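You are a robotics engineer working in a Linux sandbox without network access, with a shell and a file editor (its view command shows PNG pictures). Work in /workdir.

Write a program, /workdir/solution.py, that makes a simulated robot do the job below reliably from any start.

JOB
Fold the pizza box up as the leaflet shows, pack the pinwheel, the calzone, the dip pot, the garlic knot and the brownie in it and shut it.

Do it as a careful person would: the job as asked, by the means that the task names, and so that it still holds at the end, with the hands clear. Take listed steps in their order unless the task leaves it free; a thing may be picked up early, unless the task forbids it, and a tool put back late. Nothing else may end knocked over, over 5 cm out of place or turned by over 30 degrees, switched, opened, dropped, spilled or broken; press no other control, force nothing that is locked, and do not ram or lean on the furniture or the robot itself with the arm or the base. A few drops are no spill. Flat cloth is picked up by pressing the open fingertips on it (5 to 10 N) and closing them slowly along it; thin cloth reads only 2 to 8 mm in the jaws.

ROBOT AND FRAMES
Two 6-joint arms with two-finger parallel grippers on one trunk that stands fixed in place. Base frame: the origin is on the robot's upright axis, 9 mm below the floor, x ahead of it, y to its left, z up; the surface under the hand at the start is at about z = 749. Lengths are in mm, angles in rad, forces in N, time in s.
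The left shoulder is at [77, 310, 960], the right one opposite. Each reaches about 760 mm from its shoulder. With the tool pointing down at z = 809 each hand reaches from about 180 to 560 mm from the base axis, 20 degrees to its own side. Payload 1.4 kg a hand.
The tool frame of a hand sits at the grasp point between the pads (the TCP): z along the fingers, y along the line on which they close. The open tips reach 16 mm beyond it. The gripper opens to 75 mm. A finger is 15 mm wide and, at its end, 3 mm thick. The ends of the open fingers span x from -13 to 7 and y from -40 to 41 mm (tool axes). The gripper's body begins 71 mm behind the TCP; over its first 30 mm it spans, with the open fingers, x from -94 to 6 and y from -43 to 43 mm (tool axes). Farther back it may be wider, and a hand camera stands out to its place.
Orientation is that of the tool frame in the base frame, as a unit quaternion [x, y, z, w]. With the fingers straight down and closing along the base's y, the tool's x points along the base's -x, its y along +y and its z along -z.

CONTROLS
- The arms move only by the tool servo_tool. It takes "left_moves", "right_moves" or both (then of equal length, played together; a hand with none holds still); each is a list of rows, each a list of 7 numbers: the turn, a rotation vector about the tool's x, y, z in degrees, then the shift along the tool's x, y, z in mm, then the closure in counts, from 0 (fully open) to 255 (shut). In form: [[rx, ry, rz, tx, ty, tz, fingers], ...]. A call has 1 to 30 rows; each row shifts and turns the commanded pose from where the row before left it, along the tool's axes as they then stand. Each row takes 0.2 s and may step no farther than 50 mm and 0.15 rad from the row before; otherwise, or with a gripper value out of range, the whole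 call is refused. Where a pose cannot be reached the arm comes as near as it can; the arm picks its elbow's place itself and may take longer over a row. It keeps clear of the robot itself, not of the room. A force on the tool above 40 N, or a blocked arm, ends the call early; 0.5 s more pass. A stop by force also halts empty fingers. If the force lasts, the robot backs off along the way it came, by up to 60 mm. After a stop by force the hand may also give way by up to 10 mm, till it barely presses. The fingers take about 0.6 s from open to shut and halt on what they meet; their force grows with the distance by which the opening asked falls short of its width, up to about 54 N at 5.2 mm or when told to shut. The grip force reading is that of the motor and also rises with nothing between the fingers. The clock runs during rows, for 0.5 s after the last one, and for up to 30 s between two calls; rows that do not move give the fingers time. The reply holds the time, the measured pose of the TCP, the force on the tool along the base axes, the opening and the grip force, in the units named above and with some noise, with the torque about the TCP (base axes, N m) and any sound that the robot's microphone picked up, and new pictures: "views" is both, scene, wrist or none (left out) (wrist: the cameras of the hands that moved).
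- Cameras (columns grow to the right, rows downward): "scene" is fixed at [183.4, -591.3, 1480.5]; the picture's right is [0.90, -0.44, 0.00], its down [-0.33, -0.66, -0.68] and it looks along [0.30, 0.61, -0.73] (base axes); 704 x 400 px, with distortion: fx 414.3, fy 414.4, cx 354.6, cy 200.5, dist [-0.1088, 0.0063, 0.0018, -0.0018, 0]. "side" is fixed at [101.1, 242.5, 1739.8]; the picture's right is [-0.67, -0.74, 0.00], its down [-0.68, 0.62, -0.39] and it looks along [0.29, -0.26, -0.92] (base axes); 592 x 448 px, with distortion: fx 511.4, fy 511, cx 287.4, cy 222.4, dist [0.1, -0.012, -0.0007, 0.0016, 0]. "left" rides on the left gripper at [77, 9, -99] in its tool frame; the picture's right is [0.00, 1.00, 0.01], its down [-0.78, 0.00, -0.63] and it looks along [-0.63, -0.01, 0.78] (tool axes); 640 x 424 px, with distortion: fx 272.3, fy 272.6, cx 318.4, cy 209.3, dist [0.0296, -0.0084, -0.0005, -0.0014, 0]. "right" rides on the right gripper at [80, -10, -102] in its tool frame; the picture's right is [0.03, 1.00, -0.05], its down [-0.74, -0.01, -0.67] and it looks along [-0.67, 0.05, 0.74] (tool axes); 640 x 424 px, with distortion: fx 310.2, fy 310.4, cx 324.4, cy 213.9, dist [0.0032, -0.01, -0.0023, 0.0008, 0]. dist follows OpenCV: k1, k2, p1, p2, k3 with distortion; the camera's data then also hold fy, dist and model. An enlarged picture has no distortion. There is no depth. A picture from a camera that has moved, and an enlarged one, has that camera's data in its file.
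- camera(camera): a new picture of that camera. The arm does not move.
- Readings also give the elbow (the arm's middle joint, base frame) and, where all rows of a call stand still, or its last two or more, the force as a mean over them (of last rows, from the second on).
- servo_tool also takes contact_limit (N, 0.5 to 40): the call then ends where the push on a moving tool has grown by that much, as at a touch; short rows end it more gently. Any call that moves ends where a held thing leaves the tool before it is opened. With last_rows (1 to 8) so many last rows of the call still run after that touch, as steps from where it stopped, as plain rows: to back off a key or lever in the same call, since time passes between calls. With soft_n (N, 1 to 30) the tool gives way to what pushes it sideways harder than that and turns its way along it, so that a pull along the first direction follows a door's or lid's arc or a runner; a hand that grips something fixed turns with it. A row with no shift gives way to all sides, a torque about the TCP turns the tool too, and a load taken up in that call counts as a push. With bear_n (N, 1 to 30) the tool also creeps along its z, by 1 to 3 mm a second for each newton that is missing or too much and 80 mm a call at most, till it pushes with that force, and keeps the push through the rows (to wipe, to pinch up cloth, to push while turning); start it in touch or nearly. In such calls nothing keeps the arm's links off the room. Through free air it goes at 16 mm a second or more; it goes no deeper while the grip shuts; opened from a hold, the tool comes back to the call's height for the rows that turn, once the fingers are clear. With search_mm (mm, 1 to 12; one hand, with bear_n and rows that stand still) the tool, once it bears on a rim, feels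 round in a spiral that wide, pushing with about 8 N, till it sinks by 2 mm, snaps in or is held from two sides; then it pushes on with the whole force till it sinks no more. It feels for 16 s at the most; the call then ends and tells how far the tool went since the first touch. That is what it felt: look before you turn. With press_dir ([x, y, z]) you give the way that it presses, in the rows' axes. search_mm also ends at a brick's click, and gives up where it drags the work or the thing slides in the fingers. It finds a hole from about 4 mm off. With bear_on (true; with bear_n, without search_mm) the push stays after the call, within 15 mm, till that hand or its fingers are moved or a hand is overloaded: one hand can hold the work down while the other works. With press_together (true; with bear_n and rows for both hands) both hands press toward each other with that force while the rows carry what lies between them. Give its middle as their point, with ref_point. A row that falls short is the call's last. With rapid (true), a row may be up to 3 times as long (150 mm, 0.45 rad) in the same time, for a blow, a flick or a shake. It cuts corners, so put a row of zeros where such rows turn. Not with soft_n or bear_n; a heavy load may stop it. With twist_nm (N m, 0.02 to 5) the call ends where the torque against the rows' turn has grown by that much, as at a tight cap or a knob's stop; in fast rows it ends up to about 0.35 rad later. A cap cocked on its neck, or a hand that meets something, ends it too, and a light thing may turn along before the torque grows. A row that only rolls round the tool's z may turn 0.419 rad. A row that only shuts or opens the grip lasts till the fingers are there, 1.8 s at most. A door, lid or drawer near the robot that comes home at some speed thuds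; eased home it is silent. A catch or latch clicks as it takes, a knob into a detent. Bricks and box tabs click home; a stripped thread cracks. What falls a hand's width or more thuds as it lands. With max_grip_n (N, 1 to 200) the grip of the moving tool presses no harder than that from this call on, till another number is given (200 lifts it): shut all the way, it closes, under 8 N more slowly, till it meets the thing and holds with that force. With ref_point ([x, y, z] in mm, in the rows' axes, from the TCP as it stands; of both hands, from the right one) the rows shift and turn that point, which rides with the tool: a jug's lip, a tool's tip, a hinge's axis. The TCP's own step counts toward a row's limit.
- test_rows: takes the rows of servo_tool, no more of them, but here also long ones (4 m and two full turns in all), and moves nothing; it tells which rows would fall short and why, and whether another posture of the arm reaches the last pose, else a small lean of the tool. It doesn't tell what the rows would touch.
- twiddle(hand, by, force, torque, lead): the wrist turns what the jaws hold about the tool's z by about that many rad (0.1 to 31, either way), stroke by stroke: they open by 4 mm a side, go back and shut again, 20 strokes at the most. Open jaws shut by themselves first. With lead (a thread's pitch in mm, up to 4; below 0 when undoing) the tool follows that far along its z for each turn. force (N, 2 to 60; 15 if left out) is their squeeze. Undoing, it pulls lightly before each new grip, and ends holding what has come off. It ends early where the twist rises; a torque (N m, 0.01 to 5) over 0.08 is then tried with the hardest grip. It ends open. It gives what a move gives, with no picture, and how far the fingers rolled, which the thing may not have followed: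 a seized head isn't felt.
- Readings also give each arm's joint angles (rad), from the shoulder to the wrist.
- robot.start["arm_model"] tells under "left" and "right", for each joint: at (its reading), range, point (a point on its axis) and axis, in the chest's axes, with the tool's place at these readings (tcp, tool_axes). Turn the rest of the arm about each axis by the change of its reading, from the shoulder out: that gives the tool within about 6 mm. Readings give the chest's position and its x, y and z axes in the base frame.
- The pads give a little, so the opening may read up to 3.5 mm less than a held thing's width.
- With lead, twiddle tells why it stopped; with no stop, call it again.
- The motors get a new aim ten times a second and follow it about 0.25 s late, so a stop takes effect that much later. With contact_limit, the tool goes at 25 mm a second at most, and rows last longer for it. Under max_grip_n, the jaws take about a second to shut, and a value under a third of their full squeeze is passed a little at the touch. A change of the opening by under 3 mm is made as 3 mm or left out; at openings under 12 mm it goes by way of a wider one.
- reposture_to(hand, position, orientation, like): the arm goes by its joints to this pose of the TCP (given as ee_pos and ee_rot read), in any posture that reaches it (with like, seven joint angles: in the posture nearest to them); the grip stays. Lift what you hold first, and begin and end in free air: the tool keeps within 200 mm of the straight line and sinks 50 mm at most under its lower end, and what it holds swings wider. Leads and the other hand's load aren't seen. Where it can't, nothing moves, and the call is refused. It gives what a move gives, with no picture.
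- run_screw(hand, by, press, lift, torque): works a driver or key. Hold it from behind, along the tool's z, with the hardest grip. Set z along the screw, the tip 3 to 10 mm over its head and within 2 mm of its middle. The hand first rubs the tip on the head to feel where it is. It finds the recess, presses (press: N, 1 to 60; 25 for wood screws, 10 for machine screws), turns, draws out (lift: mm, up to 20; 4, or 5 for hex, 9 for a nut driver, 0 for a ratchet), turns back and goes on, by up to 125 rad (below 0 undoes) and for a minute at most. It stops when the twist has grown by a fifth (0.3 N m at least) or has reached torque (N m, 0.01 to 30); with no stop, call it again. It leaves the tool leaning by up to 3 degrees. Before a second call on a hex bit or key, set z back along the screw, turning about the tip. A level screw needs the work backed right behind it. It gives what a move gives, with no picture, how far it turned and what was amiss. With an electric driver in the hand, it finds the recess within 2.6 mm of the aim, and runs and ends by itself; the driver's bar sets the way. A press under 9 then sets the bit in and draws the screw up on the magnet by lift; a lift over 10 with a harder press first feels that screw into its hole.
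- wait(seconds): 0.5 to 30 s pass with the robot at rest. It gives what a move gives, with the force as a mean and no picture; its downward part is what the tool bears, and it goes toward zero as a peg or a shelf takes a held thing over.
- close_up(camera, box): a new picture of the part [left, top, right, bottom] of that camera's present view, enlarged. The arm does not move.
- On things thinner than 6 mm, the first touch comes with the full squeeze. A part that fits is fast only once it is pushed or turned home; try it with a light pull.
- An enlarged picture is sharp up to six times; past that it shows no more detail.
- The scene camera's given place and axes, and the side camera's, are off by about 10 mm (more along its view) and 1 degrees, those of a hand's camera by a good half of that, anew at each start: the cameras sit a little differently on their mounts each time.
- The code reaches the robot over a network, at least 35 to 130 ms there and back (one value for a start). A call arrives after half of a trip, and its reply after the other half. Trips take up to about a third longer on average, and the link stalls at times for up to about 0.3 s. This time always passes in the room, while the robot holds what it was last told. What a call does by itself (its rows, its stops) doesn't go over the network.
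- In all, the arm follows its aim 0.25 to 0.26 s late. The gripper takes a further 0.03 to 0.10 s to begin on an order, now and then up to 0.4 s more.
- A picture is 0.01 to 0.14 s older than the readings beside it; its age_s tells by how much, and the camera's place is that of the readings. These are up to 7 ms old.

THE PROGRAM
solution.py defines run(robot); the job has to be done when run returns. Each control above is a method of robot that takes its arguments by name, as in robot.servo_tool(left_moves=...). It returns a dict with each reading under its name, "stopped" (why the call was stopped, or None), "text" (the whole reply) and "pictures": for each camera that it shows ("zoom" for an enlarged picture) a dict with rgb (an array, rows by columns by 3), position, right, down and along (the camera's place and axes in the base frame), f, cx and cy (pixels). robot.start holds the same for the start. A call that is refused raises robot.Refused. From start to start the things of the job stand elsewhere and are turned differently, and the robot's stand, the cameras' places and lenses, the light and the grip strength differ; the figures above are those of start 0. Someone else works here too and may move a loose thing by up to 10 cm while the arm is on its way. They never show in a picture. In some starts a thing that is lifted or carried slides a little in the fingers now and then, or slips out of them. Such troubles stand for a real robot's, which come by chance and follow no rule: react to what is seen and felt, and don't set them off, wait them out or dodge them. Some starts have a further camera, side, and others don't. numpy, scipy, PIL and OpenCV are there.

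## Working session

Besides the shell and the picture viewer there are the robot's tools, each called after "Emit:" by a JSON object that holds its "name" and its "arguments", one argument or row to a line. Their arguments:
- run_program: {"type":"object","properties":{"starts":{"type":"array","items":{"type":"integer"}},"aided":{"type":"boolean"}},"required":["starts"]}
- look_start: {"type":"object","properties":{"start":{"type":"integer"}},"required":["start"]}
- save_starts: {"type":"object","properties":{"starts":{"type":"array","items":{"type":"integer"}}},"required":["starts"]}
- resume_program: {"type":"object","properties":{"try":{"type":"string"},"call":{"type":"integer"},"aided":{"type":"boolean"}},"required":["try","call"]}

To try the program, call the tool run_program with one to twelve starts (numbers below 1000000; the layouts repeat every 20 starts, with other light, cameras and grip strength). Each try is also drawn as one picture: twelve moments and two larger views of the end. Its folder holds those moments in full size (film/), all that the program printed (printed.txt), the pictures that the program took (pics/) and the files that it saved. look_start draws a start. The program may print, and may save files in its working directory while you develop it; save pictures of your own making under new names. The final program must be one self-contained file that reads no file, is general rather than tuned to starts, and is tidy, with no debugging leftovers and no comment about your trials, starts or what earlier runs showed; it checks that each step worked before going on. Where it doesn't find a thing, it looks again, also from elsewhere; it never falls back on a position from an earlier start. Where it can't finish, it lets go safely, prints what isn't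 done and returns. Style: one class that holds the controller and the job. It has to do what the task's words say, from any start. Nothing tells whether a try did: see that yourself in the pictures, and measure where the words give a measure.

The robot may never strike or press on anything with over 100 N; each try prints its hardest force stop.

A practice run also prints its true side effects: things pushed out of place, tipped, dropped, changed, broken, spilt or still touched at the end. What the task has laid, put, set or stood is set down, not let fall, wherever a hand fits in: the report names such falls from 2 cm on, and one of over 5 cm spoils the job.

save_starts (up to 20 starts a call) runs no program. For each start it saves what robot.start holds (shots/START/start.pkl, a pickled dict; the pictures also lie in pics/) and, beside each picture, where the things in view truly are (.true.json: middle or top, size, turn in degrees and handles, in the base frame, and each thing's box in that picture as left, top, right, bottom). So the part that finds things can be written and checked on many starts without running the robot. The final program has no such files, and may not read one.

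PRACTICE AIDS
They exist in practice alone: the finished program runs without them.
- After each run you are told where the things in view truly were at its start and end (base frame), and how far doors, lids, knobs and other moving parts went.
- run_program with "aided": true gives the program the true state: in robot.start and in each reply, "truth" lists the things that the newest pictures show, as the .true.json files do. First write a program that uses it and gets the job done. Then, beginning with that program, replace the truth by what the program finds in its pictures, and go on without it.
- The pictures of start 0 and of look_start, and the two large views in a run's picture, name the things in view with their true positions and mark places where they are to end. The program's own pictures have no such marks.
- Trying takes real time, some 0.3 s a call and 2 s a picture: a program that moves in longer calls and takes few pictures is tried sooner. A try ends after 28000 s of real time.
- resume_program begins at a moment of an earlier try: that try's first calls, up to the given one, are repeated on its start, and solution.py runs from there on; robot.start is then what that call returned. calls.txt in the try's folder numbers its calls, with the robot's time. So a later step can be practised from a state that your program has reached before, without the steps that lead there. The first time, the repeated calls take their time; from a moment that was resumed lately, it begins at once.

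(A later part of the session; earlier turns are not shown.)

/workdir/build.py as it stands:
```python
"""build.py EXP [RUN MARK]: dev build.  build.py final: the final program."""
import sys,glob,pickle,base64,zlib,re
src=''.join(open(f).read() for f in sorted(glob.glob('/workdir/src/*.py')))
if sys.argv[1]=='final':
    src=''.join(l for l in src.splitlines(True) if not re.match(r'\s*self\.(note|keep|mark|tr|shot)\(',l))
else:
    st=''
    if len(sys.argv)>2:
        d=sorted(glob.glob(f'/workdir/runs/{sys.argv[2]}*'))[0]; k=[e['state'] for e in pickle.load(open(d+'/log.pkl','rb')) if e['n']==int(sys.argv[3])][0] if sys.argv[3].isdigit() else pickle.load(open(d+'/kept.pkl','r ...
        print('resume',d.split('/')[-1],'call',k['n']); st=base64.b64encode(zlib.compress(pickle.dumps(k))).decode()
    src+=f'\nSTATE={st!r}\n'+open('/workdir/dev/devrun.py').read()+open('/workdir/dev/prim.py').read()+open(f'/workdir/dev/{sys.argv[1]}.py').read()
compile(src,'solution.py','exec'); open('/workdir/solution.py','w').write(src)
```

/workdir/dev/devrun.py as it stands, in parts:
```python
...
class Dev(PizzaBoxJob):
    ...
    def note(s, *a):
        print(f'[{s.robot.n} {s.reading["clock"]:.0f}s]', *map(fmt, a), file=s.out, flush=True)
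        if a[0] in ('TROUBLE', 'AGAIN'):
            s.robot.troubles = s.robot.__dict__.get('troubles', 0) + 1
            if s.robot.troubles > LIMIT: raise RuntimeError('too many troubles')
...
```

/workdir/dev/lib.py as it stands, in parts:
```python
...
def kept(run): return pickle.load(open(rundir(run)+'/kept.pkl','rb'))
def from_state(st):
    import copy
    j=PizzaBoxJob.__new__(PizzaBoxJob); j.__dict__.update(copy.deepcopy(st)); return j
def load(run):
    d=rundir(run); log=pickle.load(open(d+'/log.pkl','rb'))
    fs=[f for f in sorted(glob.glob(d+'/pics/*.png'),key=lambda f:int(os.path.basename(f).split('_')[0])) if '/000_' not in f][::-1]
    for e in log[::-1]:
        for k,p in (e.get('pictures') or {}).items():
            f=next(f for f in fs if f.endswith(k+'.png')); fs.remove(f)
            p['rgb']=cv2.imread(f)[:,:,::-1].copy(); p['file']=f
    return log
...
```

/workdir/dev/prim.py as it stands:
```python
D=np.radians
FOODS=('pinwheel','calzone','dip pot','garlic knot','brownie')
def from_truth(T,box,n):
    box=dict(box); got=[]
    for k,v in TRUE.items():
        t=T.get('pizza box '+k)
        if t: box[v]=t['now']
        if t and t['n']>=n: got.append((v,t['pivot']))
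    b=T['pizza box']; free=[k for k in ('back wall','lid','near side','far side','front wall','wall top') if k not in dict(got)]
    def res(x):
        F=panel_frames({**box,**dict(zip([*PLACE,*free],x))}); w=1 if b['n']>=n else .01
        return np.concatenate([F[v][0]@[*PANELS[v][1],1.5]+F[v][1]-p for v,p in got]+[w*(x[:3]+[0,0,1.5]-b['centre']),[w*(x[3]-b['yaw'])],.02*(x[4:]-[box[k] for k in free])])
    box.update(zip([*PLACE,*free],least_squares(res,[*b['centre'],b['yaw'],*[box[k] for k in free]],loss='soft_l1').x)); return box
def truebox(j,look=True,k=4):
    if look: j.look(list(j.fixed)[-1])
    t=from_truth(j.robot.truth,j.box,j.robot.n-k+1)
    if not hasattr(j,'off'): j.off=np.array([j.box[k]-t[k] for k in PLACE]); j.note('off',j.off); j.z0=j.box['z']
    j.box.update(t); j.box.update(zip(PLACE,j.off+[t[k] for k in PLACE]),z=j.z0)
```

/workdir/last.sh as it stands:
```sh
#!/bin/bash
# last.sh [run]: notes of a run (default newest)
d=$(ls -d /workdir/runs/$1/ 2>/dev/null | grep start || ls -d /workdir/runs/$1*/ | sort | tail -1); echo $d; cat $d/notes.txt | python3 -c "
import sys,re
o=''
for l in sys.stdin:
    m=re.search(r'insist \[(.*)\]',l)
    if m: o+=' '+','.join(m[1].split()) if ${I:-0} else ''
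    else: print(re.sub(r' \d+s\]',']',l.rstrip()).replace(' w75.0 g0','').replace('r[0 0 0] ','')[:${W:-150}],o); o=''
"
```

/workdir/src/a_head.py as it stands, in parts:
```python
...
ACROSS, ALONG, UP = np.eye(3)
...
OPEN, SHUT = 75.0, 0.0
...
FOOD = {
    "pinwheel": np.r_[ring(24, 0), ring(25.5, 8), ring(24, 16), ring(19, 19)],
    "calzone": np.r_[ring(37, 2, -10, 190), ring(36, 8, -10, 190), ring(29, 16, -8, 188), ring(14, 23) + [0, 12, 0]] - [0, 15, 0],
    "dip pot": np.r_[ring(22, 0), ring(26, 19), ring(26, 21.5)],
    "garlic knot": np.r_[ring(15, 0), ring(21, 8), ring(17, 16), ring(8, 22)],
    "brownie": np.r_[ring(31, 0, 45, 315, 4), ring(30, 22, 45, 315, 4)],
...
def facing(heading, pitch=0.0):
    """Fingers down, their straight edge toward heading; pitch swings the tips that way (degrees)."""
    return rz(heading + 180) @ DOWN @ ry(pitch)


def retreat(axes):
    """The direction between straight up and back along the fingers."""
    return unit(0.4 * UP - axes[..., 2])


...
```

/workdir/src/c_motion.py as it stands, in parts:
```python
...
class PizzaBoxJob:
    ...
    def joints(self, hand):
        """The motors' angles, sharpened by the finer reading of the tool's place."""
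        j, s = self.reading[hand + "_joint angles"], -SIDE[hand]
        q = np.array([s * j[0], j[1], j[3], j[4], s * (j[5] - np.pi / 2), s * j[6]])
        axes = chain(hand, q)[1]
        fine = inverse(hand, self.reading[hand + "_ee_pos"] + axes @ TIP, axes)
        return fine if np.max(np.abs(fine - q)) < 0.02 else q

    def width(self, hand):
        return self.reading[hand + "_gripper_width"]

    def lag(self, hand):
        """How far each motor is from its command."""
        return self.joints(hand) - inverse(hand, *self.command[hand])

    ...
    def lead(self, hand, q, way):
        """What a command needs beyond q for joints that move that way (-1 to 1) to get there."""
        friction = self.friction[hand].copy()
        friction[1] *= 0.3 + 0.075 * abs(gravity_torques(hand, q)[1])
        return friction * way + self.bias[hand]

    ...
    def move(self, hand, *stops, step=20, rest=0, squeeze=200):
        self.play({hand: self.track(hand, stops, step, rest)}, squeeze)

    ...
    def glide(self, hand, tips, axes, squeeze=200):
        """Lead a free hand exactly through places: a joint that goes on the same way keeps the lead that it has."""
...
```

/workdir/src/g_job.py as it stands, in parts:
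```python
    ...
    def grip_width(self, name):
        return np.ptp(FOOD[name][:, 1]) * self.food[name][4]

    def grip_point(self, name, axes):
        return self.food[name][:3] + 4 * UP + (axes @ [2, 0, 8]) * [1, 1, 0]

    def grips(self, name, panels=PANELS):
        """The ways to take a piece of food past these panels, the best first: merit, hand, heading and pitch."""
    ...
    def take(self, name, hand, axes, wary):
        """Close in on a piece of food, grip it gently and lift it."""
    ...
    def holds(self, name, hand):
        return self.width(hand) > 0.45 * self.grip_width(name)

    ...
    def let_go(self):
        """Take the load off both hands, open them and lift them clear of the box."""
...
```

```bash
cd /workdir && W=130 I=1 ./last.sh 062_start14 | sed -n '/MARK fetch calzone/,/MARK fetch dip/p'; ls runs/062_start14/pics | tail -70 | tr '\n' ' '
```

```text
[1193] MARK fetch calzone 
[1193] margins [16.7] 
[1193]   plan calzone right 252.0 -36 6.02 12.8 5.23 [ 44. -48.   3.] 
[1193]   plan calzone right 252.0 -28 5.80 13.0 6.40 [ 48. -44.   3.] 
[1199]   food 2 dip[1, 5] 
[1209]   food 2 dip[-1, 7]  -1,3,0,0 0,1,1,0 -1,2,-1,0 0,0,0,0
[1217] at grip calzone |  0,3,2,0 -6,0,-3,0 -2,4,-4,0 -3,3,-5,0
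[1219]   gripped 37.5 43.2 3.80 [2.7 0.7 4.5] 
[1221] !! stopped in row 7 (right hand): the held thing left the tool; the commanded pose is now the measured one 
[1221] TROUBLE the calzone has slipped from the fingers 
[1237]   fits [[2442, 59]] 
[1237] seen [-1.4  0.7 -0.3] WRONG nfe=72(90) | 
[1243]   food 8 
[1243] MARK fetch calzone 
[1243] margins [16.5] 
[1243]   plan calzone right 260.0 -28 7.73 13.1 6.70 [ 48. -44.   3.] 
[1247]   food 2 dip[1, 5] 
[1257]   food 2  1,5,4,0 -1,0,-3,0 -4,-2,-8,0 6,5,12,0
[1265] at grip calzone |  -1,3,1,0 -2,2,0,0 -3,3,-8,0 -4,-2,-4,0
[1267]   gripped 32.8 41.9 5.90 [2.7 3.4 3.8] 
[1281]   at place [ 0.1 -0.2 -0. ] 32.5  4,0,1,0 0,-1,0,0 1,0,0,0 1,0,1,0 0,0,0,0
[1291]   fits [[2566, 60]] 
[1291] seen [-1.4  0.6 -0.3] WRONG nfe=72(90)  WRONG wt=94(82) | 
[1297]   food 8 
[1297] MARK fetch dip pot 
864_left.json 864_left.png 865_right.json 865_right.png 866_zoom.json 866_zoom.png 867_zoom.json 867_zoom.png 870_left.json 870_left.png 871_right.json 871_right.png 872_scene.json 872_scene.png 896_left.json 896_left.png 897_right.json 897_right.png 898_zoom.json 898_zoom.png 899_zoom.json 899_zoom.png 902_left.json 902_left.png 903_right.json 903_right.png 904_scene.json 904_scene.png 928_left.json 928_left.png 929_right.json 929_right.png 930_zoom.json 930_zoom.png 931_zoom.json 931_zoom.png 934_left.json 934_left.png 935_right.json 935_right.png 936_scene.json 936_scene.png 955_left.json 955_left.png 956_right.json 956_right.png 957_zoom.json 957_zoom.png 958_zoom.json 958_zoom.png 961_left.json 961_left.png 962_right.json 962_right.png 963_scene.json 963_scene.png 982_left.json 982_left.png 983_right.json 983_right.png 984_zoom.json 984_zoom.png 985_zoom.json 985_zoom.png 988_left.json 988_left.png 989_right.json 989_right.png 990_scene.json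 990_scene.png 
```

```bash
cd /workdir && ls runs/062_start14/pics | grep png | sort -n | awk -F_ '$1>1195 && $1<1310' | tr '\n' ' '; sed -n '1215,1226p' runs/062_start14/calls.txt | cut -c1-160;  python3 - <<'E'
import pickle
L=pickle.load(open('/workdir/runs/062_start14/log.pkl','rb'))
for e in L:
    if e['n'] in (1219,1221,1267): print(e['text'][-420:]); print()
E
```

```text
1196_left.png 1197_zoom.png 1228_left.png 1229_right.png 1230_zoom.png 1231_zoom.png 1237_left.png 1238_right.png 1239_zoom.png 1240_zoom.png 1245_right.png 1246_zoom.png 1255_right.png 1256_zoom.png 1281_left.png 1282_right.png 1283_zoom.png 1284_zoom.png 1287_left.png 1288_right.png 1289_zoom.png 1290_zoom.png 1294_right.png 1295_zoom.png 1304_right.png 1305_zoom.png 1215 1326.4 s servo_tool
1216 1326.5 s test_rows
1217 1327.5 s servo_tool
1218 1327.6 s test_rows
1219 1331.6 s servo_tool
1220 1331.7 s test_rows
1221 1335.3 s servo_tool
1222 1335.4 s test_rows
1223 1336.4 s servo_tool
1224 1336.5 s test_rows
1225 1337.7 s servo_tool
1226 1338.5 s reposture_to
5]
right_mean force: [-0.27, -2.07, 4.99]
right_torque: [-0.18, 0.07, 0.02]
right_gripper_width: 37.5
right_gripper_force: 3.8
right_joint angles: [0.515, 1.292, 0.0, 0.668, 0.737, 1.216, -0.627]
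right_elbow: [298.0, -165.0, 1033.0]
right joints allow a turn about the tool's z of: [2.793, -1.396]
chest position: [-0.0, -0.2, 959.9]
chest axes: [[1.0, 0.0, 0.0001], [0.0, 1.0, 0.0], [-0.0001, 0.0, 1.0]]
stops so far: 1

: 9.8
right_gripper_force: 0.1
right_joint angles: [0.49, 1.161, 0.0, 0.623, 0.942, 1.208, -0.663]
right_elbow: [290.9, -176.0, 1065.0]
right joints allow a turn about the tool's z of: [0.349, -1.396]
chest position: [-0.0, -0.2, 959.9]
chest axes: [[1.0, 0.0, 0.0], [0.0, 1.0, 0.0], [0.0, 0.0, 1.0]]
stops so far: 1
stopped in row 7 (right hand): the held thing left the tool; the commanded pose is now the measured one

6.0]
right_mean force: [-4.97, -4.13, 5.66]
right_torque: [0.0, 0.15, 0.08]
right_gripper_width: 32.8
right_gripper_force: 5.9
right_joint angles: [0.513, 1.276, 0.0, 0.696, 0.773, 1.173, -0.764]
right_elbow: [297.0, -166.0, 1036.9]
right joints allow a turn about the tool's z of: [0.524, -1.222]
chest position: [-0.1, -0.2, 959.9]
chest axes: [[1.0, 0.0, 0.0001], [0.0, 1.0, 0.0], [-0.0001, 0.0, 1.0]]
stops so far: 1
```

```bash
cd /workdir && ls runs/062_start14/pics | grep png | sort -n | awk -F_ '$1>1040 && $1<1200' | tr '\n' ' '; cat mont.py; python3 - <<'E'
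import pickle
L=pickle.load(open('/workdir/runs/062_start14/log.pkl','rb'))
print([(e['n'],list(e['pictures'])) for e in L if e.get('pictures') and 1190<e['n']<1300])
print(sum(len(e['pictures']) for e in L if e.get('pictures')), sum(len(e['pictures']) for e in L if e.get('pictures') and e['n']<1198))
E
ls runs/062_start14/pics | grep png | wc -l
```

```text
1044_left.png 1045_right.png 1046_zoom.png 1047_zoom.png 1050_left.png 1051_right.png 1052_scene.png 1071_left.png 1072_right.png 1073_zoom.png 1074_zoom.png 1079_left.png 1080_right.png 1081_scene.png 1106_left.png 1107_right.png 1108_zoom.png 1109_zoom.png 1114_left.png 1115_right.png 1116_scene.png 1141_left.png 1142_right.png 1143_zoom.png 1144_zoom.png 1147_left.png 1148_right.png 1149_zoom.png 1150_zoom.png 1153_left.png 1154_right.png 1155_zoom.png 1156_zoom.png 1159_left.png 1160_right.png 1161_scene.png 1180_left.png 1181_right.png 1182_zoom.png 1183_zoom.png 1186_left.png 1187_zoom.png 1196_left.png 1197_zoom.png import sys
from PIL import Image, ImageDraw
def mont(files,out,cols=2,scale=1.0):
    ims=[Image.open(f).convert('RGB') for f in files]
    ims=[i.resize((int(i.width*scale),int(i.height*scale)),Image.LANCZOS) for i in ims]
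    w=max(i.width for i in ims);h=max(i.height for i in ims)
    rows=(len(ims)+cols-1)//cols
    M=Image.new('RGB',(w*cols,h*rows))
    for k,i in enumerate(ims):
        ImageDraw.Draw(i).text((3,3),'/'.join(files[k].split('/')[-3:]),fill=(255,0,0))
        M.paste(i,((k%cols)*w,(k//cols)*h))
    M.save(out)
if __name__=='__main__':
    mont(sys.argv[4:],sys.argv[1],int(sys.argv[2]),float(sys.argv[3]))
[(1191, ['right']), (1192, ['zoom']), (1193, ['zoom']), (1198, ['right']), (1199, ['zoom']), (1208, ['right']), (1209, ['zoom']), (1234, ['left']), (1235, ['right']), (1236, ['zoom']), (1237, ['zoom']), (1240, ['left']), (1241, ['right']), (1242, ['zoom']), (1243, ['zoom']), (1246, ['right']), (1247, ['zoom']), (1256, ['right']), (1257, ['zoom']), (1288, ['left']), (1289, ['right']), (1290, ['zoom']), (1291, ['zoom']), (1294, ['left']), (1295, ['right']), (1296, ['zoom']), (1297, ['zoom'])]
317 243
321
```

```bash
cd /workdir && P=runs/062_start14/pics; ls $P | grep png | sort -n | awk -F_ '$1>1305 && $1<1350' | tr '\n' ' '; python3 mont.py /tmp/m.png 2 0.9 $P/1255_right.png $P/1304_right.png $P/1336_right.png $P/1338_zoom.png
```

```text
1336_left.png 1337_right.png 1338_zoom.png 1339_zoom.png 1342_left.png 1343_right.png 1344_zoom.png 1345_zoom.png 1348_right.png 1349_zoom.png Traceback (most recent call last):
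  File "/workdir/mont.py", line 14, in <module>
    mont(sys.argv[4:],sys.argv[1],int(sys.argv[2]),float(sys.argv[3]))
    ~~~~^^^^^^^^^^^^^^^^^^^^^^^^^^^^^^^^^^^^^^^^^^^^^^^^^^^^^^^^^^^^^^
  File "/workdir/mont.py", line 4, in mont
    ims=[Image.open(f).convert('RGB') for f in files]
         ~~~~~~~~~~^^^
    fp = builtins.open(filename, "rb")
FileNotFoundError: [Errno 2] No such file or directory: 'runs/062_start14/pics/1336_right.png'
```

View /tmp/m.png

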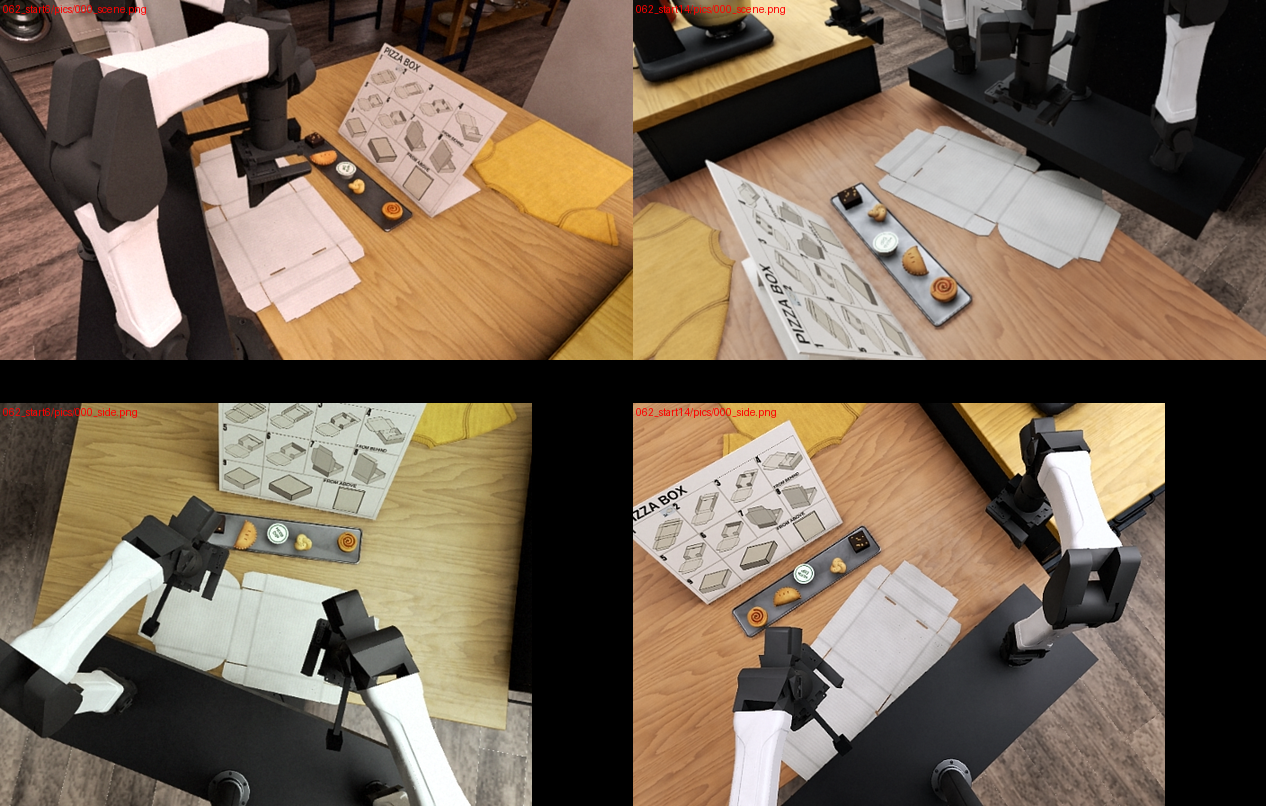

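```bash
cd /workdir && P=runs/062_start14/pics; python3 mont.py /tmp/m.png 2 0.8 $P/1255_right.png $P/1304_right.png $P/1337_right.png $P/1339_zoom.png
```

```text
(no output)
```

View /tmp/m.png

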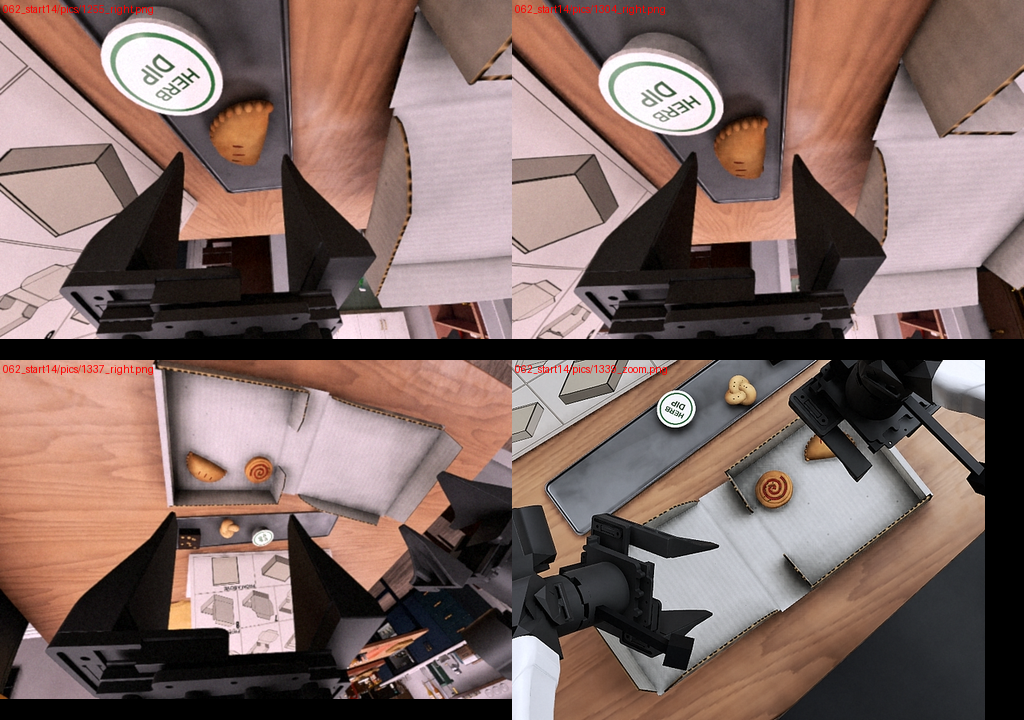

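```bash
cd /workdir && cat > dev/x10.py <<'E'
F, HIGH, NAMES = 7.0, 0, list(FOOD)
def experiment(j):
    global GENTLE
    GENTLE = F
    gp = j.grip_point
    j.grip_point = lambda n, a: gp(n, a) + HIGH * UP
    j.state = lambda: None
    for name in NAMES:
        _, hand, heading, pitch = j.grips(name)[0]
        axes = facing(heading, pitch); tip = j.grip_point(name, axes)
        try:
            j.take(name, hand, axes, False)
            j.note('holds', j.width(hand), j.reading[hand + '_gripper_force'])
            if j.holds(name, hand):
                j.glide(hand, [tip + rise * UP for rise in (42, 22, 8, 1)], axes, F)
                j.opening[hand] = min(OPEN, j.grip_width(name) + 15)
                j.move(hand, rest=3)
                j.move(hand, (tip + 75 * retreat(axes), axes), step=12, rest=1)
        except Trouble as t: j.note('TROUBLE', t); j.let_go()
E
python3 build.py x10 062_start14 "fetch pinwheel"
```

```text
resume 062_start14 call 1110
```

Emit:
{"name": "resume_program", "arguments": {
  "try": "062_start14",
  "call": 1110,
  "aided": true
}}

```text
start 14: the program ran to its end; ended at 1397 s after 234 calls; force stops 0; side effects: pz calzone broken; picture: runs/064_start14/film.png
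truly, at the start (base frame, mm): pizza box middle [294.0, -97.0, 735.0], turned 11.0 degrees; pinwheel middle [560.0, 109.0, 748.0], turned 129.0 degrees; pizza box inside top [294.0, -96.0, 737.0], turned 11.0 degrees; calzone middle [557.0, 18.0, 750.0], turned -113.0 degrees; dip pot middle [568.0, -55.0, 748.0], turned 19.0 degrees; garlic knot middle [525.0, -136.0, 751.0], turned 51.0 degrees; brownie middle [540.0, -224.0, 750.0], turned 77.0 degrees; pizza box back wall middle [270.0, 28.0, 735.0], turned to -0.0 degrees (shut 90.0, open 0.0); pizza box lid middle [247.0, 148.0, 735.0], turned to -0.0 degrees (shut 90.0, open 0.0); pizza box left back ear middle [150.0, 4.0, 735.0], turned to 0.0 degrees (shut 90.0, open 0.0); pizza box left lid wing middle [136.0, 130.0, 735.0], turned to 0.0 degrees (shut 90.0, open 0.0); pizza box right back ear middle [390.0, 50.0, 735.0], turned to 0.0 degrees (shut 90.0, open 0.0); pizza box right lid wing middle [357.0, 172.0, 735.0], turned to 0.0 degrees (shut 90.0, open 0.0); pizza box lid flap middle [225.0, 263.0, 735.0], turned to 0.0 degrees (shut 90.0, open 0.0); pizza box inner wall middle [329.0, -279.0, 735.0], turned to 0.0 degrees (shut 90.0, open 0.0); pizza box left side middle [174.0, -120.0, 735.0], turned to 0.0 degrees (shut 90.0, open 0.0)
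truly, at the end (base frame, mm): pizza box middle [394.0, -243.0, 735.0], turned 7.0 degrees; pinwheel middle [562.0, 111.0, 748.0], turned 133.0 degrees; pizza box inside top [393.0, -241.0, 737.0], turned 7.0 degrees; calzone middle [569.0, 17.0, 750.0], turned -113.0 degrees; dip pot middle [572.0, -56.0, 748.0], turned 15.0 degrees; garlic knot middle [545.0, -127.0, 751.0], turned 38.0 degrees; brownie middle [557.0, -223.0, 750.0], turned 78.0 degrees; pizza box right side middle [489.0, -231.0, 761.0], turned to 90.2 degrees (shut 90.0, open 0.0); pizza box right back ear middle [449.0, -135.0, 761.0], turned to 85.6 degrees (shut 90.0, open 0.0); pizza box right front ear middle [473.0, -332.0, 761.0], turned to 89.6 degrees (shut 90.0, open 0.0); pizza box wall top middle [406.0, -340.0, 787.0], turned to 81.6 degrees (shut 90.0, open 0.0); pizza box inner wall middle [405.0, -337.0, 762.0], turned to 97.5 degrees (shut 90.0, open 0.0); pizza box front wall middle [406.0, -344.0, 761.0], turned to 89.5 degrees (shut 90.0, open 0.0); baking tray middle [561.0, -51.0, 738.0], turned -94.0 degrees; pizza box back wall middle [378.0, -118.0, 744.0], turned to 20.0 degrees (shut 90.0, open 0.0); pizza box right lid wing middle [457.0, -6.0, 819.0], turned to 89.7 degrees (shut 90.0, open 0.0)
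truly, parts that move: pizza box back wall turns from 90 (shut) to 0 (open) degrees: -0 at the start, -0.9 to 34.3 on the way, 20 at the end; pizza box lid turns from 90 (shut) to 0 (open) degrees: -0 at the start, -2.3 to 26.4 on the way, 8.9 at the end; pizza box left back ear turns from 90 (shut) to 0 (open) degrees: 0 at the start, -28.9 to 150 on the way, 85.8 at the end; pizza box left lid wing turns from 90 (shut) to 0 (open) degrees: 0 at the start, 0 to 153.9 on the way, 89.7 at the end; pizza box right back ear turns from 90 (shut) to 0 (open) degrees: 0 at the start, -41 to 155.1 on the way, 85.6 at the end; pizza box right lid wing turns from 90 (shut) to 0 (open) degrees: 0 at the start, -0.4 to 154.5 on the way, 89.7 at the end; pizza box lid flap turns from 90 (shut) to 0 (open) degrees: 0 at the start, -19.1 to 98.1 on the way, 55.6 at the end; pizza box inner wall turns from 90 (shut) to 0 (open) degrees: 0 at the start, 0 to 111 on the way, 97.5 at the end
```

```bash
cd /workdir && W=110 I=1 ./last.sh 064; sed -i 's/^F, HIGH.*/F, HIGH, NAMES = 5.5, 0, ["calzone"]/' dev/x10.py; python3 build.py x10 062_start14 "fetch pinwheel"
```

```text
/workdir/runs/064_start14/
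[1136] at grip pinwheel | nfe=90 fbe=86 bw=20 lid=9 nw=90 fw=90 flap=56 X=396 Y=-243 YAW=8  -3,1,-2 -1,1,-3 4,1,4 -2,1,-6 4,-1,1 -2,-1,-3 -1,1,4 1,-1,4 8,-2,8 7,-2,4 7,-3,4 5,-2,4
[1138]   gripped 49.0 52.5 6.20 [-4.7 -2.   2.3] 
[1140] holds 49.0 6.30 
[1186] at grip calzone | fs=90 nbe=86  -2,5,2 2,0,5 -2,1,-4 3,-1,4 1,-1,2 1,-1,2 1,-1,2 -1,1,3 0,-1,-1 1,-2,1 5,-1,3 7,0,3 0,0,-2 0,3,5 1,2,7 3,2,4 3,2,5 3,2,4 3,2,4
[1188]   gripped 33.6 43.2 6.50 [4.  2.6 4.6] 
[1190] holds 33.6 6.10 
[1234] at grip dip pot |  1,-4,-4 -10,-11,-16 0,3,1 2,3,7 2,3,3 2,5,4 2,4,3 -1,-5,0 0,1,0 0,-1,-1 5,2,0 0,0,-4 -6,-3,-7 0,0,5 -3,-1,0 4,1,4 1,2,1 1,2,1 1,2,1
[1236]   gripped 52.9 53.6 5.90 [3.  1.1 2. ] 
[1238] holds 51.5 5.80 
[1282] at grip garlic knot | ffe=90 X=394  -3,-8,-1 7,4,13 -2,0,-3 2,1,4 2,2,4 2,3,4 2,3,3 0,-1,0 1,-3,1 2,-2,5 2,0,1 1,-1,-3 -7,-3,-9 -7,-2,0 7,2,8 5,1,3 4,1,3 4,1,3 3,1,3
[1284]   gripped 40.9 43.3 6.10 [-4.4  6.   2.1] 
[1286] holds 41.2 5.90 
[1326] at grip brownie | front=90 wt=82 iw=98  -8,-5,-3 7,1,7 0,-4,-1 1,-3,3 7,4,3 6,3,2 5,2,0 0,1,4 -3,-2,-3 3,-1,2 1,-1,0 -8,-2,-3 1,0,1 2,1,1 2,1,1 1,0,1 0,1,0
[1328]   gripped 36.1 45.2 5.90 [0.  0.8 0.1] 
[1330] holds 36.1 6.20 
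[1344] real 209.2 cpu 6.61  -4,0,2 9,1,10 0,1,-1 1,2,2 0,0,0
resume 062_start14 call 1110
```

```bash
cd /workdir && cat dev/lib.py; grep -n "^FRICTION\|^GEAR_FLEX\|^STIFF" src/a_head.py; cat > dev/gl.py <<'E'
exec(open('/workdir/dev/lib.py').read())
d=sorted(glob.glob('/workdir/runs/'+sys.argv[1]+'*'))[0]; h=sys.argv[2]; a,b=int(sys.argv[3]),int(sys.argv[4])
L=pickle.load(open(d+'/log.pkl','rb'))
K=pickle.load(open('/workdir/runs/062_start14/kept.pkl','rb'))
j=from_state(K['mark fetch pinwheel'])
print('fric',np.degrees(j.friction[h]).round(2),'bias',np.degrees(j.bias[h]).round(2))
np.set_printoptions(precision=2)
q0=None
for i,e in enumerate(L[:-1]):
    if a<=e['n']<=b:
        j.reading=e; j.command=L[i+1]['cmd']; q=j.joints(h)
        if q0 is None: print('lead',np.degrees(j.lead(h,q,1)))
        print(e['n'],'lag',np.degrees(j.lag(h))[:5],'moved',np.degrees(q-(q if q0 is None else q0))[:5]); q0=q
E
python3 dev/gl.py 064 right 1166 1188;  python3 dev/gl.py 064 right 1262 1284
```

```text
import glob,pickle,json,os,sys
exec(''.join(open(f).read() for f in sorted(glob.glob('/workdir/src/*.py'))))
np.set_printoptions(precision=2,suppress=True,linewidth=200)
PizzaBoxJob.note=lambda s,*a:print(*a)
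PizzaBoxJob.keep=PizzaBoxJob.mark=PizzaBoxJob.tr=lambda s,*a,**k:None
class Fake:
    def __init__(s,st): s.start=st
def from_start(n): return PizzaBoxJob(Fake(pickle.load(open(f'/workdir/shots/{n}/start.pkl','rb'))))
def true_start(n):
    return {t['name']:t for f in glob.glob(f'/workdir/shots/{n}/pics/*.true.json') for t in json.load(open(f))['things']}
def rundir(run): return sorted(glob.glob(f'/workdir/runs/{run}*'))[0]
def kept(run): return pickle.load(open(rundir(run)+'/kept.pkl','rb'))
def from_state(st):
    import copy
    j=PizzaBoxJob.__new__(PizzaBoxJob); j.__dict__.update(copy.deepcopy(st)); return j
def load(run):
    d=rundir(run); log=pickle.load(open(d+'/log.pkl','rb'))
    fs=[f for f in sorted(glob.glob(d+'/pics/*.png'),key=lambda f:int(os.path.basename(f).split('_')[0])) if '/000_' not in f][::-1]
    for e in log[::-1]:
        for k,p in (e.get('pictures') or {}).items():
            f=next(f for f in fs if f.endswith(k+'.png')); fs.remove(f)
            p['rgb']=cv2.imread(f)[:,:,::-1].copy(); p['file']=f
    return log
D=np.radians
def views_of(run,first=0,last=10**9):
    out=[]
    for e in load(run):
        if e.get('pictures') and first<=e['n']<=last:
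            j=from_state(e['state']); k,p=next(iter(e['pictures'].items()))
            name=k if k!='zoom' else min(j.fixed,key=lambda c:np.linalg.norm(j.fixed[c]['position']-p['position']))
            class R:
                def camera(s,camera): return {'pictures':{camera:p}}
            j.robot=R(); out.append({**j.look(name),'n':e['n'],'truth':e.get('truth'),'job':j,'zoom':k=='zoom'})
    return out
CALS='057_start1 056_start2 057_start3 054_start5 056_start8 057_start10 057_start12 056_start15 057_start16'.split()
def from_cal(run):
    j=from_state(kept(run)['mark cal']); j.blocks['trunk']=TRUNK
    if 'food' not in j.blocks: m,a,h=j.blocks['tray']; j.blocks.update(tray=(m,a,h-[0,0,16]),food=(m,a,h-[10,10,0]))
    return j
33:STIFFNESS = np.array([80.0, 80.0, 80.0, 10.0, 10.0, 10.0])
34:GEAR_FLEX = 0.09
35:FRICTION = np.radians([0.4, 1.3, 0.95, 1.25, 1.0, 0.72])
fric [0.3  1.54 0.95 1.31 0.95 0.85] bias [-0.08 -0.15 -0.24  0.1   0.01  0.02]
lead [0.22 1.81 0.71 1.41 0.96 0.87]
1166 lag [ 0.04 -1.17  0.44  1.92 -0.52] moved [0. 0. 0. 0. 0.]
1168 lag [-0.05 -1.23  0.3   2.09 -0.43] moved [ 0.15  0.96 -0.79 -0.37  0.21]
1170 lag [-0.19 -1.03 -0.59  2.15 -0.37] moved [ 0.03  0.27 -0.73 -0.13 -0.04]
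1172 lag [-0.49  1.5  -1.4   1.54 -0.3 ] moved [-0.01 -0.23  0.16 -0.67 -0.  ]
1174 lag [-0.55  1.74 -1.5  -1.08 -0.37] moved [ 0.25 -0.    0.74  0.61 -0.16]
1176 lag [-0.37 -0.92 -0.3   1.56 -0.42] moved [ 0.57  3.67 -4.3   0.43  0.16]
1178 lag [-0.32 -1.47  0.46  1.97 -0.53] moved [ 0.05  2.4  -2.48 -0.3   0.03]
1180 lag [-0.38 -1.68  0.15  1.8  -0.7 ] moved [ 0.01  2.19 -2.1  -0.31  0.  ]
1182 lag [-0.41 -1.57 -0.89 -0.62 -0.74] moved [ 0.03  0.34 -0.7   0.58  0.13]
1184 lag [-0.46 -1.64 -1.43  0.62 -0.79] moved [-0.02 -0.19  0.56 -0.48 -0.01]
1186 lag [-0.5  -1.77 -1.87  0.39 -0.83] moved [ 0.02 -0.05  0.15 -0.11  0.01]
1188 lag [-0.42 -1.86 -1.7   0.03 -0.61] moved [ 0.08 -0.09  0.17 -0.36  0.21]
fric [0.3  1.54 0.95 1.31 0.95 0.85] bias [-0.08 -0.15 -0.24  0.1   0.01  0.02]
lead [0.22 1.76 0.71 1.41 0.96 0.87]
1262 lag [-0.14  1.62 -0.78  1.56 -0.68] moved [0. 0. 0. 0. 0.]
1264 lag [-0.37 -1.16 -1.32  1.94 -0.53] moved [ 0.16  0.5   0.23 -0.84 -0.  ]
1266 lag [-0.44 -1.06 -1.69  1.89 -0.39] moved [ 0.22  0.36  0.21 -0.46 -0.  ]
1268 lag [-0.48 -0.69 -1.81  1.69 -0.28] moved [ 0.04  0.26  0.28 -0.14 -0.05]
1270 lag [-0.45  1.54 -0.26 -1.21 -0.14] moved [ 0.07 -0.31  1.68  0.02 -0.01]
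1272 lag [-0.33 -0.5  -0.9   2.62  0.01] moved [ 0.19  1.66 -0.72 -0.77  0.  ]
1274 lag [-0.26 -1.18 -1.45  2.29  0.21] moved [-0.01  0.04  0.81 -4.17 -0.  ]
1276 lag [-0.3  -1.46 -1.67  1.78  0.33] moved [-0.07  1.13  0.59 -1.09 -0.11]
1278 lag [-0.33 -1.62 -2.06 -1.17  0.37] moved [-0.    0.13 -0.14  0.41 -0.12]
1280 lag [-0.37 -1.76 -2.47 -1.42  0.42] moved [-0.    0.04  0.01  0.01 -0.  ]
1282 lag [-0.35 -1.93 -2.87 -1.53  0.47] moved [ 0.06 -0.02  0.04  0.15 -0.01]
1284 lag [-0.09 -2.2  -2.08 -1.02 -0.61] moved [ 0.26 -0.27  0.79  0.51 -1.08]
```

```bash
cd /workdir && sed -n '/^TIP/p;/^FINGER_BALLS/,/^BODY_BALLS/p' src/a_head.py; sed -n '/^def hand_balls/,/^def ball_gaps/p;/^def retreat/,/^$/p;/^def facing/,/^$/p' src/a_head.py; cat src/f_tray.py; python3 - <<'E'
import pickle
L=pickle.load(open('/workdir/runs/062_start14/log.pkl','rb'))
print([t for e in L for t in e.get('truth') or [] if 'tray' in t['name']][-1])
K=pickle.load(open('/workdir/runs/062_start14/kept.pkl','rb'))['mark fetch pinwheel']
print(K['blocks']['tray'],K['food'],K['off'],K['box']['z'])
E
```

```text
TIP = np.array([1.5, 0.0, 15.0])
TIP_CORNERS = np.array([[6.3, -38.5, 14.2], [6.3, 38.5, 14.2]])
FINGER_BALLS = np.concatenate([
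    rod((5, 1, 14, 2), (-1, 10, -48, 8), 9), rod((-2, 1, 14, 2), (-38, 7, -30, 7), 7),
    rod((-48, 8, -37, 7), (-84, 11, -54, 8), 4), rod((-3, 15, -62, 10), (-85, 15, -62, 10), 7),
    rod((-6, 5, -8, 5), (-24, 11, -42, 11), 4)])
BODY_BALLS = np.concatenate([
def facing(heading, pitch=0.0):
    """Fingers down, their straight edge toward heading; pitch swings the tips that way (degrees)."""
    return rz(heading + 180) @ DOWN @ ry(pitch)

def retreat(axes):
    """The direction between straight up and back along the fingers."""
    return unit(0.4 * UP - axes[..., 2])

def hand_balls(tip, axes, width):
    """Balls (centre and radius) that fill the fingers, the gripper and its camera."""
    finger = FINGER_BALLS + [0, width / 2, 0, 0]
    balls = np.concatenate([finger, finger * [1, -1, 1, 1], BODY_BALLS])
    centres = tip[..., None, :] + (balls[:, :3] - TIP) @ np.swapaxes(axes, -1, -2)
    return np.concatenate([centres, np.broadcast_to(balls[:, 3:], (*centres.shape[:-1], 1))], -1)


def arm_balls(hand, tip, axes, width):
    """The balls of a hand and those of its arm."""
    _, _, places, turns = chain(hand, inverse(hand, tip, axes))
    _, top, elbow, wrist, hub, _ = np.moveaxis(places, -2, 0)
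    centres = np.concatenate([rod(hub, hub - 72 * turns[..., 4, :], 3), rod(wrist, elbow, 7),
                              rod(elbow, top, UPPER_ARM - 1), [top - 60 * UP]])
    radii = np.broadcast_to([33] * 3 + [46] + [35] * 6 + [45] * UPPER_ARM, (*tip.shape[:-1], len(centres)))
    return np.concatenate([hand_balls(tip, axes, width),
                           np.concatenate([np.moveaxis(centres, 0, -2), radii[..., None]], -1)], -2)


def food_points(name, piece):
    """The surface of a piece of food that is given by its x, y, z, yaw and scale."""
    return piece[..., None, :3] + piece[..., 4, None, None] * FOOD[name] @ np.swapaxes(rz(piece[..., 3]), -1, -2)


def food_borders(name, piece, eye):
    """Pairs of points, one within and one without the outline of a piece as the eye sees it."""
    if name == "dip pot":
        radii = np.array([[23.8, 18, 24.3, 24], [20.8, 20.8, 28, 31]])
        return piece[:3] + piece[4] * np.array([np.concatenate([ring(r, 21.5, count=24) for r in row]) for row in radii])
    middle, spokes = piece[:3] + 11 * UP, ring(1, 0, 0, 345, 24)[:, :2]
    ray, rays = middle - eye, food_points(name, piece) - eye
    plane = unit(np.array([np.cross(ray, UP), np.cross(ray, np.cross(ray, UP))]))
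    normals, limits = hull_lines(rays @ plane.T * (ray @ ray / (rays @ ray))[:, None])
    gaps = np.array([[-2, -5], [2, 4]])[..., None, None]
    reach = np.min((limits + gaps) / np.maximum(spokes @ normals.T, 1e-6), -1, keepdims=True)
    return middle + (spokes * reach).reshape(2, -1, 2) @ plane


def food_balls(name, piece):
    """Balls that fill a piece of food."""
    normals, limits = hull_lines(FOOD[name][:, :2])
    spokes = ring(1, 0)
    reach = np.min((limits - 11) / np.maximum(spokes[:, :2] @ normals.T, 1e-6), 1, keepdims=True)
    centres = np.r_[spokes * reach, [NONE]] + 13 * UP
    centres = piece[..., None, :3] + piece[..., 4, None, None] * centres @ np.swapaxes(rz(piece[..., 3]), -1, -2)
    return np.concatenate([centres, np.full((*centres.shape[:-1], 1), 11.0)], -1)


def block_gaps(balls, block):
    """How far balls are from a block, given by its middle, axes and half sizes."""
    middle, axes, half = block
    out = np.abs((balls[..., :3] - middle) @ axes) - half
    return np.linalg.norm(np.maximum(out, 0), axis=-1) + np.minimum(out.max(-1), 0) - balls[..., 3]


def hull_lines(outline):
    corners = cv2.convexHull(np.float32(outline))[:, 0].astype(float)
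    normals = unit(np.roll(corners, -1, 0) - corners)[:, ::-1] * [1, -1]
    return normals, np.sum(normals * corners, 1)


HULLS = {name: hull_lines(panel[3]) for name, panel in PANELS.items()}


def panel_gaps(balls, frames, name):
    """How far balls are from one panel of the box."""
    flat = (balls[..., :3] - frames[name][1]) @ frames[name][0]
    beside = np.max(flat[..., :2] @ HULLS[name][0].T - HULLS[name][1], -1)
    above = np.abs(flat[..., 2] - CARD / 2) - CARD / 2
    return np.hypot(np.maximum(beside, 0), np.maximum(above, 0)) - balls[..., 3]


def ball_gaps(balls, others):

    # ------------------------------------------------------------------ finding the food

    def with_colours(self, view):
        """The view with, for each piece, an image of how like it the colour is and one in which it stands out."""
        logs = np.log(cv2.GaussianBlur(np.float32(view["rgb"] / self.white[view["name"]]), (0, 0), 0.6) + np.float32(0.08))
        colour = logs @ np.float32([[1, 1, 0], [0, -1, 1], [0, 0, -1]])
        cues = {name: (np.exp(-np.sum(((colour - np.float32(usual)) / np.float32(spread)) ** 2, -1) / 2), colour @ np.float32(way))
                for name, (usual, spread, way) in COLOURS.items()}
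        lines = cv2.morphologyEx(colour, cv2.MORPH_BLACKHAT, np.ones((9, 9)))
        ink = np.clip(np.minimum(12 * lines[..., 0], 40 * lines[..., 1]) - 0.6, 0, 1) * (colour[..., 1] < 0.03)
        paper = cv2.morphologyEx(cues["dip pot"][0], cv2.MORPH_CLOSE, np.ones((9, 9)))
        cues["dip pot"] = (paper * np.minimum(5 * cv2.GaussianBlur(ink * paper, (0, 0), 5), 1), cues["dip pot"][1])
        return {**view, "cues": cues}

    def food_spots(self, views):
        """For each piece the few places on the table where a patch of its colour and size shows."""
        cell = 4.0
        grid = np.moveaxis(np.mgrid[170:760:cell, -600:600:cell, 0:1], 0, -1)[:, :, 0] + (self.box["z"] + 3.5) * UP
        sights = [self.in_sight(view, grid + 17 * UP) for view in views]
        spots = {}
        for name in FOOD:
            plan = sum(pick(view["cues"][name][0], pixels) * seen for view, (pixels, seen) in zip(views, sights))
            plan = plan / (sum(seen for _, seen in sights) + 0.7)
            patch = cv2.GaussianBlur(plan, (0, 0), 10 / cell)
            patch -= cv2.morphologyEx(patch, cv2.MORPH_OPEN, cv2.getStructuringElement(cv2.MORPH_ELLIPSE, (17, 17)))
            patch *= patch == cv2.dilate(patch, np.ones((11, 11)))
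            spots[name] = grid.reshape(-1, 3)[np.argsort(-patch.ravel())[:12]]
        return spots

    def fit_piece(self, views, name, piece):
        """The place, turn and size near those of piece that match the views best; how well (0 to 1); how much shows."""
        period = {"calzone": 360, "brownie": 90}.get(name, 0)
        crown = np.r_[ring(5, 19)[::2], ring(13, 17)]
        others = np.reshape([food_balls(other, known) for other, known in self.food.items()
                             if other != name and np.linalg.norm(known[:2] - piece[:2]) > 27], (-1, 4))

        def weights(view, points):
            hidden = behind_balls(view["position"], points.reshape(-1, 3), others).reshape(points.shape[:-1])
            steepness = np.clip(unit(view["position"] - piece[:3])[2] * 2.5 - 0.8, 0, 1)
            return (self.in_sight(view, points)[1] & ~hidden).all(0) * steepness / points.shape[1]

        sights = [(view, weights(view, food_borders(name, piece, view["position"])), tops)
                  for view in views if (tops := weights(view, piece[:3] + crown[None])).any()]
        amount = sum(tops.sum() for _, _, tops in sights)

        def match(piece, shifts):
            colour, contrast = np.zeros((2, len(shifts)))
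            for view, pairs, tops in sights:
                like, stark = view["cues"][name]
                colour += pick(like, project(view, piece[:3] + crown + shifts[:, None])[0]) @ tops
                within, without = pick(stark, project(view, food_borders(name, piece, view["position"])[:, None] + shifts[:, None])[0])
                contrast += np.tanh(3 * (within - without)) @ pairs
            contrast /= sum(pairs.sum() for _, pairs, _ in sights) + 0.1
            scores = np.maximum(contrast, 0) * np.sqrt(colour / (amount + 0.01)) - 2 * (piece[4] - 1) ** 2
            return scores.max(), piece + [*shifts[scores.argmax()], 0, 0]

        for shifts, turns, sizes in ((lattice(12, 3), np.arange(0, max(period, 1), 15), [0]),
                                     (lattice(3, 1), np.arange(-9, 10, 3) if period else [0], [0]),
                                     (lattice(1.5, 0.75), [0], [-0.06, -0.03, 0, 0.03, 0.06])):
            score, piece = max((match(piece + [0, 0, 0, *change], shifts) for change in product(turns, sizes)),
                               key=lambda fit: fit[0])
        return piece, score, amount

    def search_food(self, views):
        """Find the pieces of food; one whose last place does not show is taken to be still there."""
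        views = [self.with_colours(view) for view in views]
        options = {}
        for name, spots in self.food_spots(views).items():
            last = self.food.get(name)
            options[name] = [(0.2, None)]
            if last is not None:
                piece, score, amount = self.fit_piece(views, name, last)
                options[name].append(((score * amount + 0.12) / (amount + 0.3) + 0.05, piece if score * amount > 0.25 else last))
                spots = spots[np.linalg.norm(spots - last[:3], axis=1) > 10]
            for spot in spots:
                piece, score, amount = self.fit_piece(views, name, np.r_[spot, 0, 1])
                options[name].append((score * amount / (amount + 0.3), piece))

        def merit(choice):
            places = np.array([piece[:2] for _, piece in choice if piece is not None]).reshape(-1, 2)
            return sum(score for score, _ in choice) - np.sum(cdist(places, places) < 27) + len(places)

        best = max(product(*(sorted(some, key=lambda option: -option[0])[:4] for some in options.values())), key=merit)
        self.food = {name: piece for name, (_, piece) in zip(options, best) if piece is not None}
        self.keep("options", options)
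{'name': 'baking tray', 'centre': [562.0, -51.0, 738.0], 'size': [424.0, 93.0, 8.0], 'yaw': -93.0, 'tilt': 0, 'foot_top_z': [734.0, 742.0]}
(array([554.50273905, -56.94773577, 734.15824467]), array([[ 0.9945219 ,  0.10452846,  0.        ],
       [-0.10452846,  0.9945219 ,  0.        ],
       [ 0.        ,  0.        ,  1.        ]]), array([ 45.5, 210. ,  14. ])) {'pinwheel': array([563.        , 104.        , 737.65824467,   0.        ,
         1.03      ]), 'calzone': array([565.75      ,  14.5       , 737.65824467, 249.        ,
         1.        ]), 'dip pot': array([576.75      , -58.75      , 737.65824467,   0.        ,
         1.03      ]), 'garlic knot': array([ 538.        , -143.25      ,  737.65824467,    0.        ,
          1.03      ]), 'brownie': array([ 555.75      , -227.        ,  737.65824467,   78.        ,
          1.03      ])} [ 0.89246949 -5.33315235  0.65824363  0.3736378 ] 734.1582446709709
```

```bash
cd /workdir && for s in 5 7 9 14 18; do echo "== $s"; grep -E "  food|MARK fetch" runs/062_start$s/notes.txt | sed -E 's/ [0-9]+s\]/]/; s/  +/ /g; s/MARK fetch//' | tr '\n' ' ' | sed -E 's/\[[0-9]+\] //g; s/, /,/g'; echo; done; sed -n '/def look_around/,/^    def [a-z_]*(self/p' src/*.py | head -60
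```

```text
== 5
food 4 food 8  pinwheel food 2 food 2 food 8  pinwheel food 2 food 2 food 8  calzone food 2 food 2 food 8  dip pot food 2 food 2 food 8  garlic knot food 2 food 2 gar[5,-7] food 8  brownie food 2 bro[-1,5] food 2 food 8 
== 7
food 4 food 8  pinwheel food 2 food 2 food 8  calzone food 2 food 2 food 8  dip pot food 2 food 2 food 8 gar[2,-3]  garlic knot food 2 food 2 food 8  brownie food 2 food 2 food 8 
== 9
food 4 food 8  pinwheel food 2 food 2 food 8  calzone food 2 food 2 cal[0,-6] food 8 gar[0,-4]  dip pot food 2 gar[-3,-4] food 2 gar[0,-4] food 8  garlic knot food 2 food 2 food 8  brownie food 2 gar[-2,-4] food 2 gar[-2,-4] food 8 
== 14
food 4 food 8  pinwheel food 2 cal[2,-5] food 2 cal[1,-5] food 8  calzone food 2 dip[1,5] food 2 dip[-1,7] food 8  calzone food 2 dip[1,5] food 2 food 8  dip pot food 2 gar[-4,-5] food 2 gar[5,0] food 8  garlic knot food 2 cal[0,-5] food 2 cal[0,-5] gar[-3,-4] food 8  brownie food 2 cal[-2,-4] food 2 cal[-2,-4] food 8 
== 18
food 4 food 8  pinwheel food 2 food 2 food 8  pinwheel food 2 cal[2,-3] gar[4,-8] food 2 cal[2,-3] food 8  calzone food 2 food 2 food 8 gar[3,-3]  calzone food 2 gar[3,-3] bro MISSING food 2 gar[3,-3] bro MISSING food 8  calzone food 8  dip pot food 2 food 2 food 8  garlic knot food 2 gar[3,-3] food 2 gar[6,-6] food 8  brownie food 2 cal[3,4] gar[-1,-4] food 2 cal[3,4] gar[-1,-4] food 8 
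    def look_around(self, points, distance):
        """Pictures of points from the cameras of both hands and from the fixed ones."""
        self.opening = {hand: OPEN for hand in SIDE}
        for _ in range(6):
            with suppress(Trouble):
                right = self.viewpoint("right", points, distance, self.parking("left"))
                self.swing({"right": right, "left": self.viewpoint("left", points, distance, right)}, rest=2)
                break
        for hand in SIDE:
            self.settle(hand)
        return [self.look(hand) for hand in SIDE] + [self.look(name, points) for name in self.fixed]

    def in_sight(self, view, points):
```

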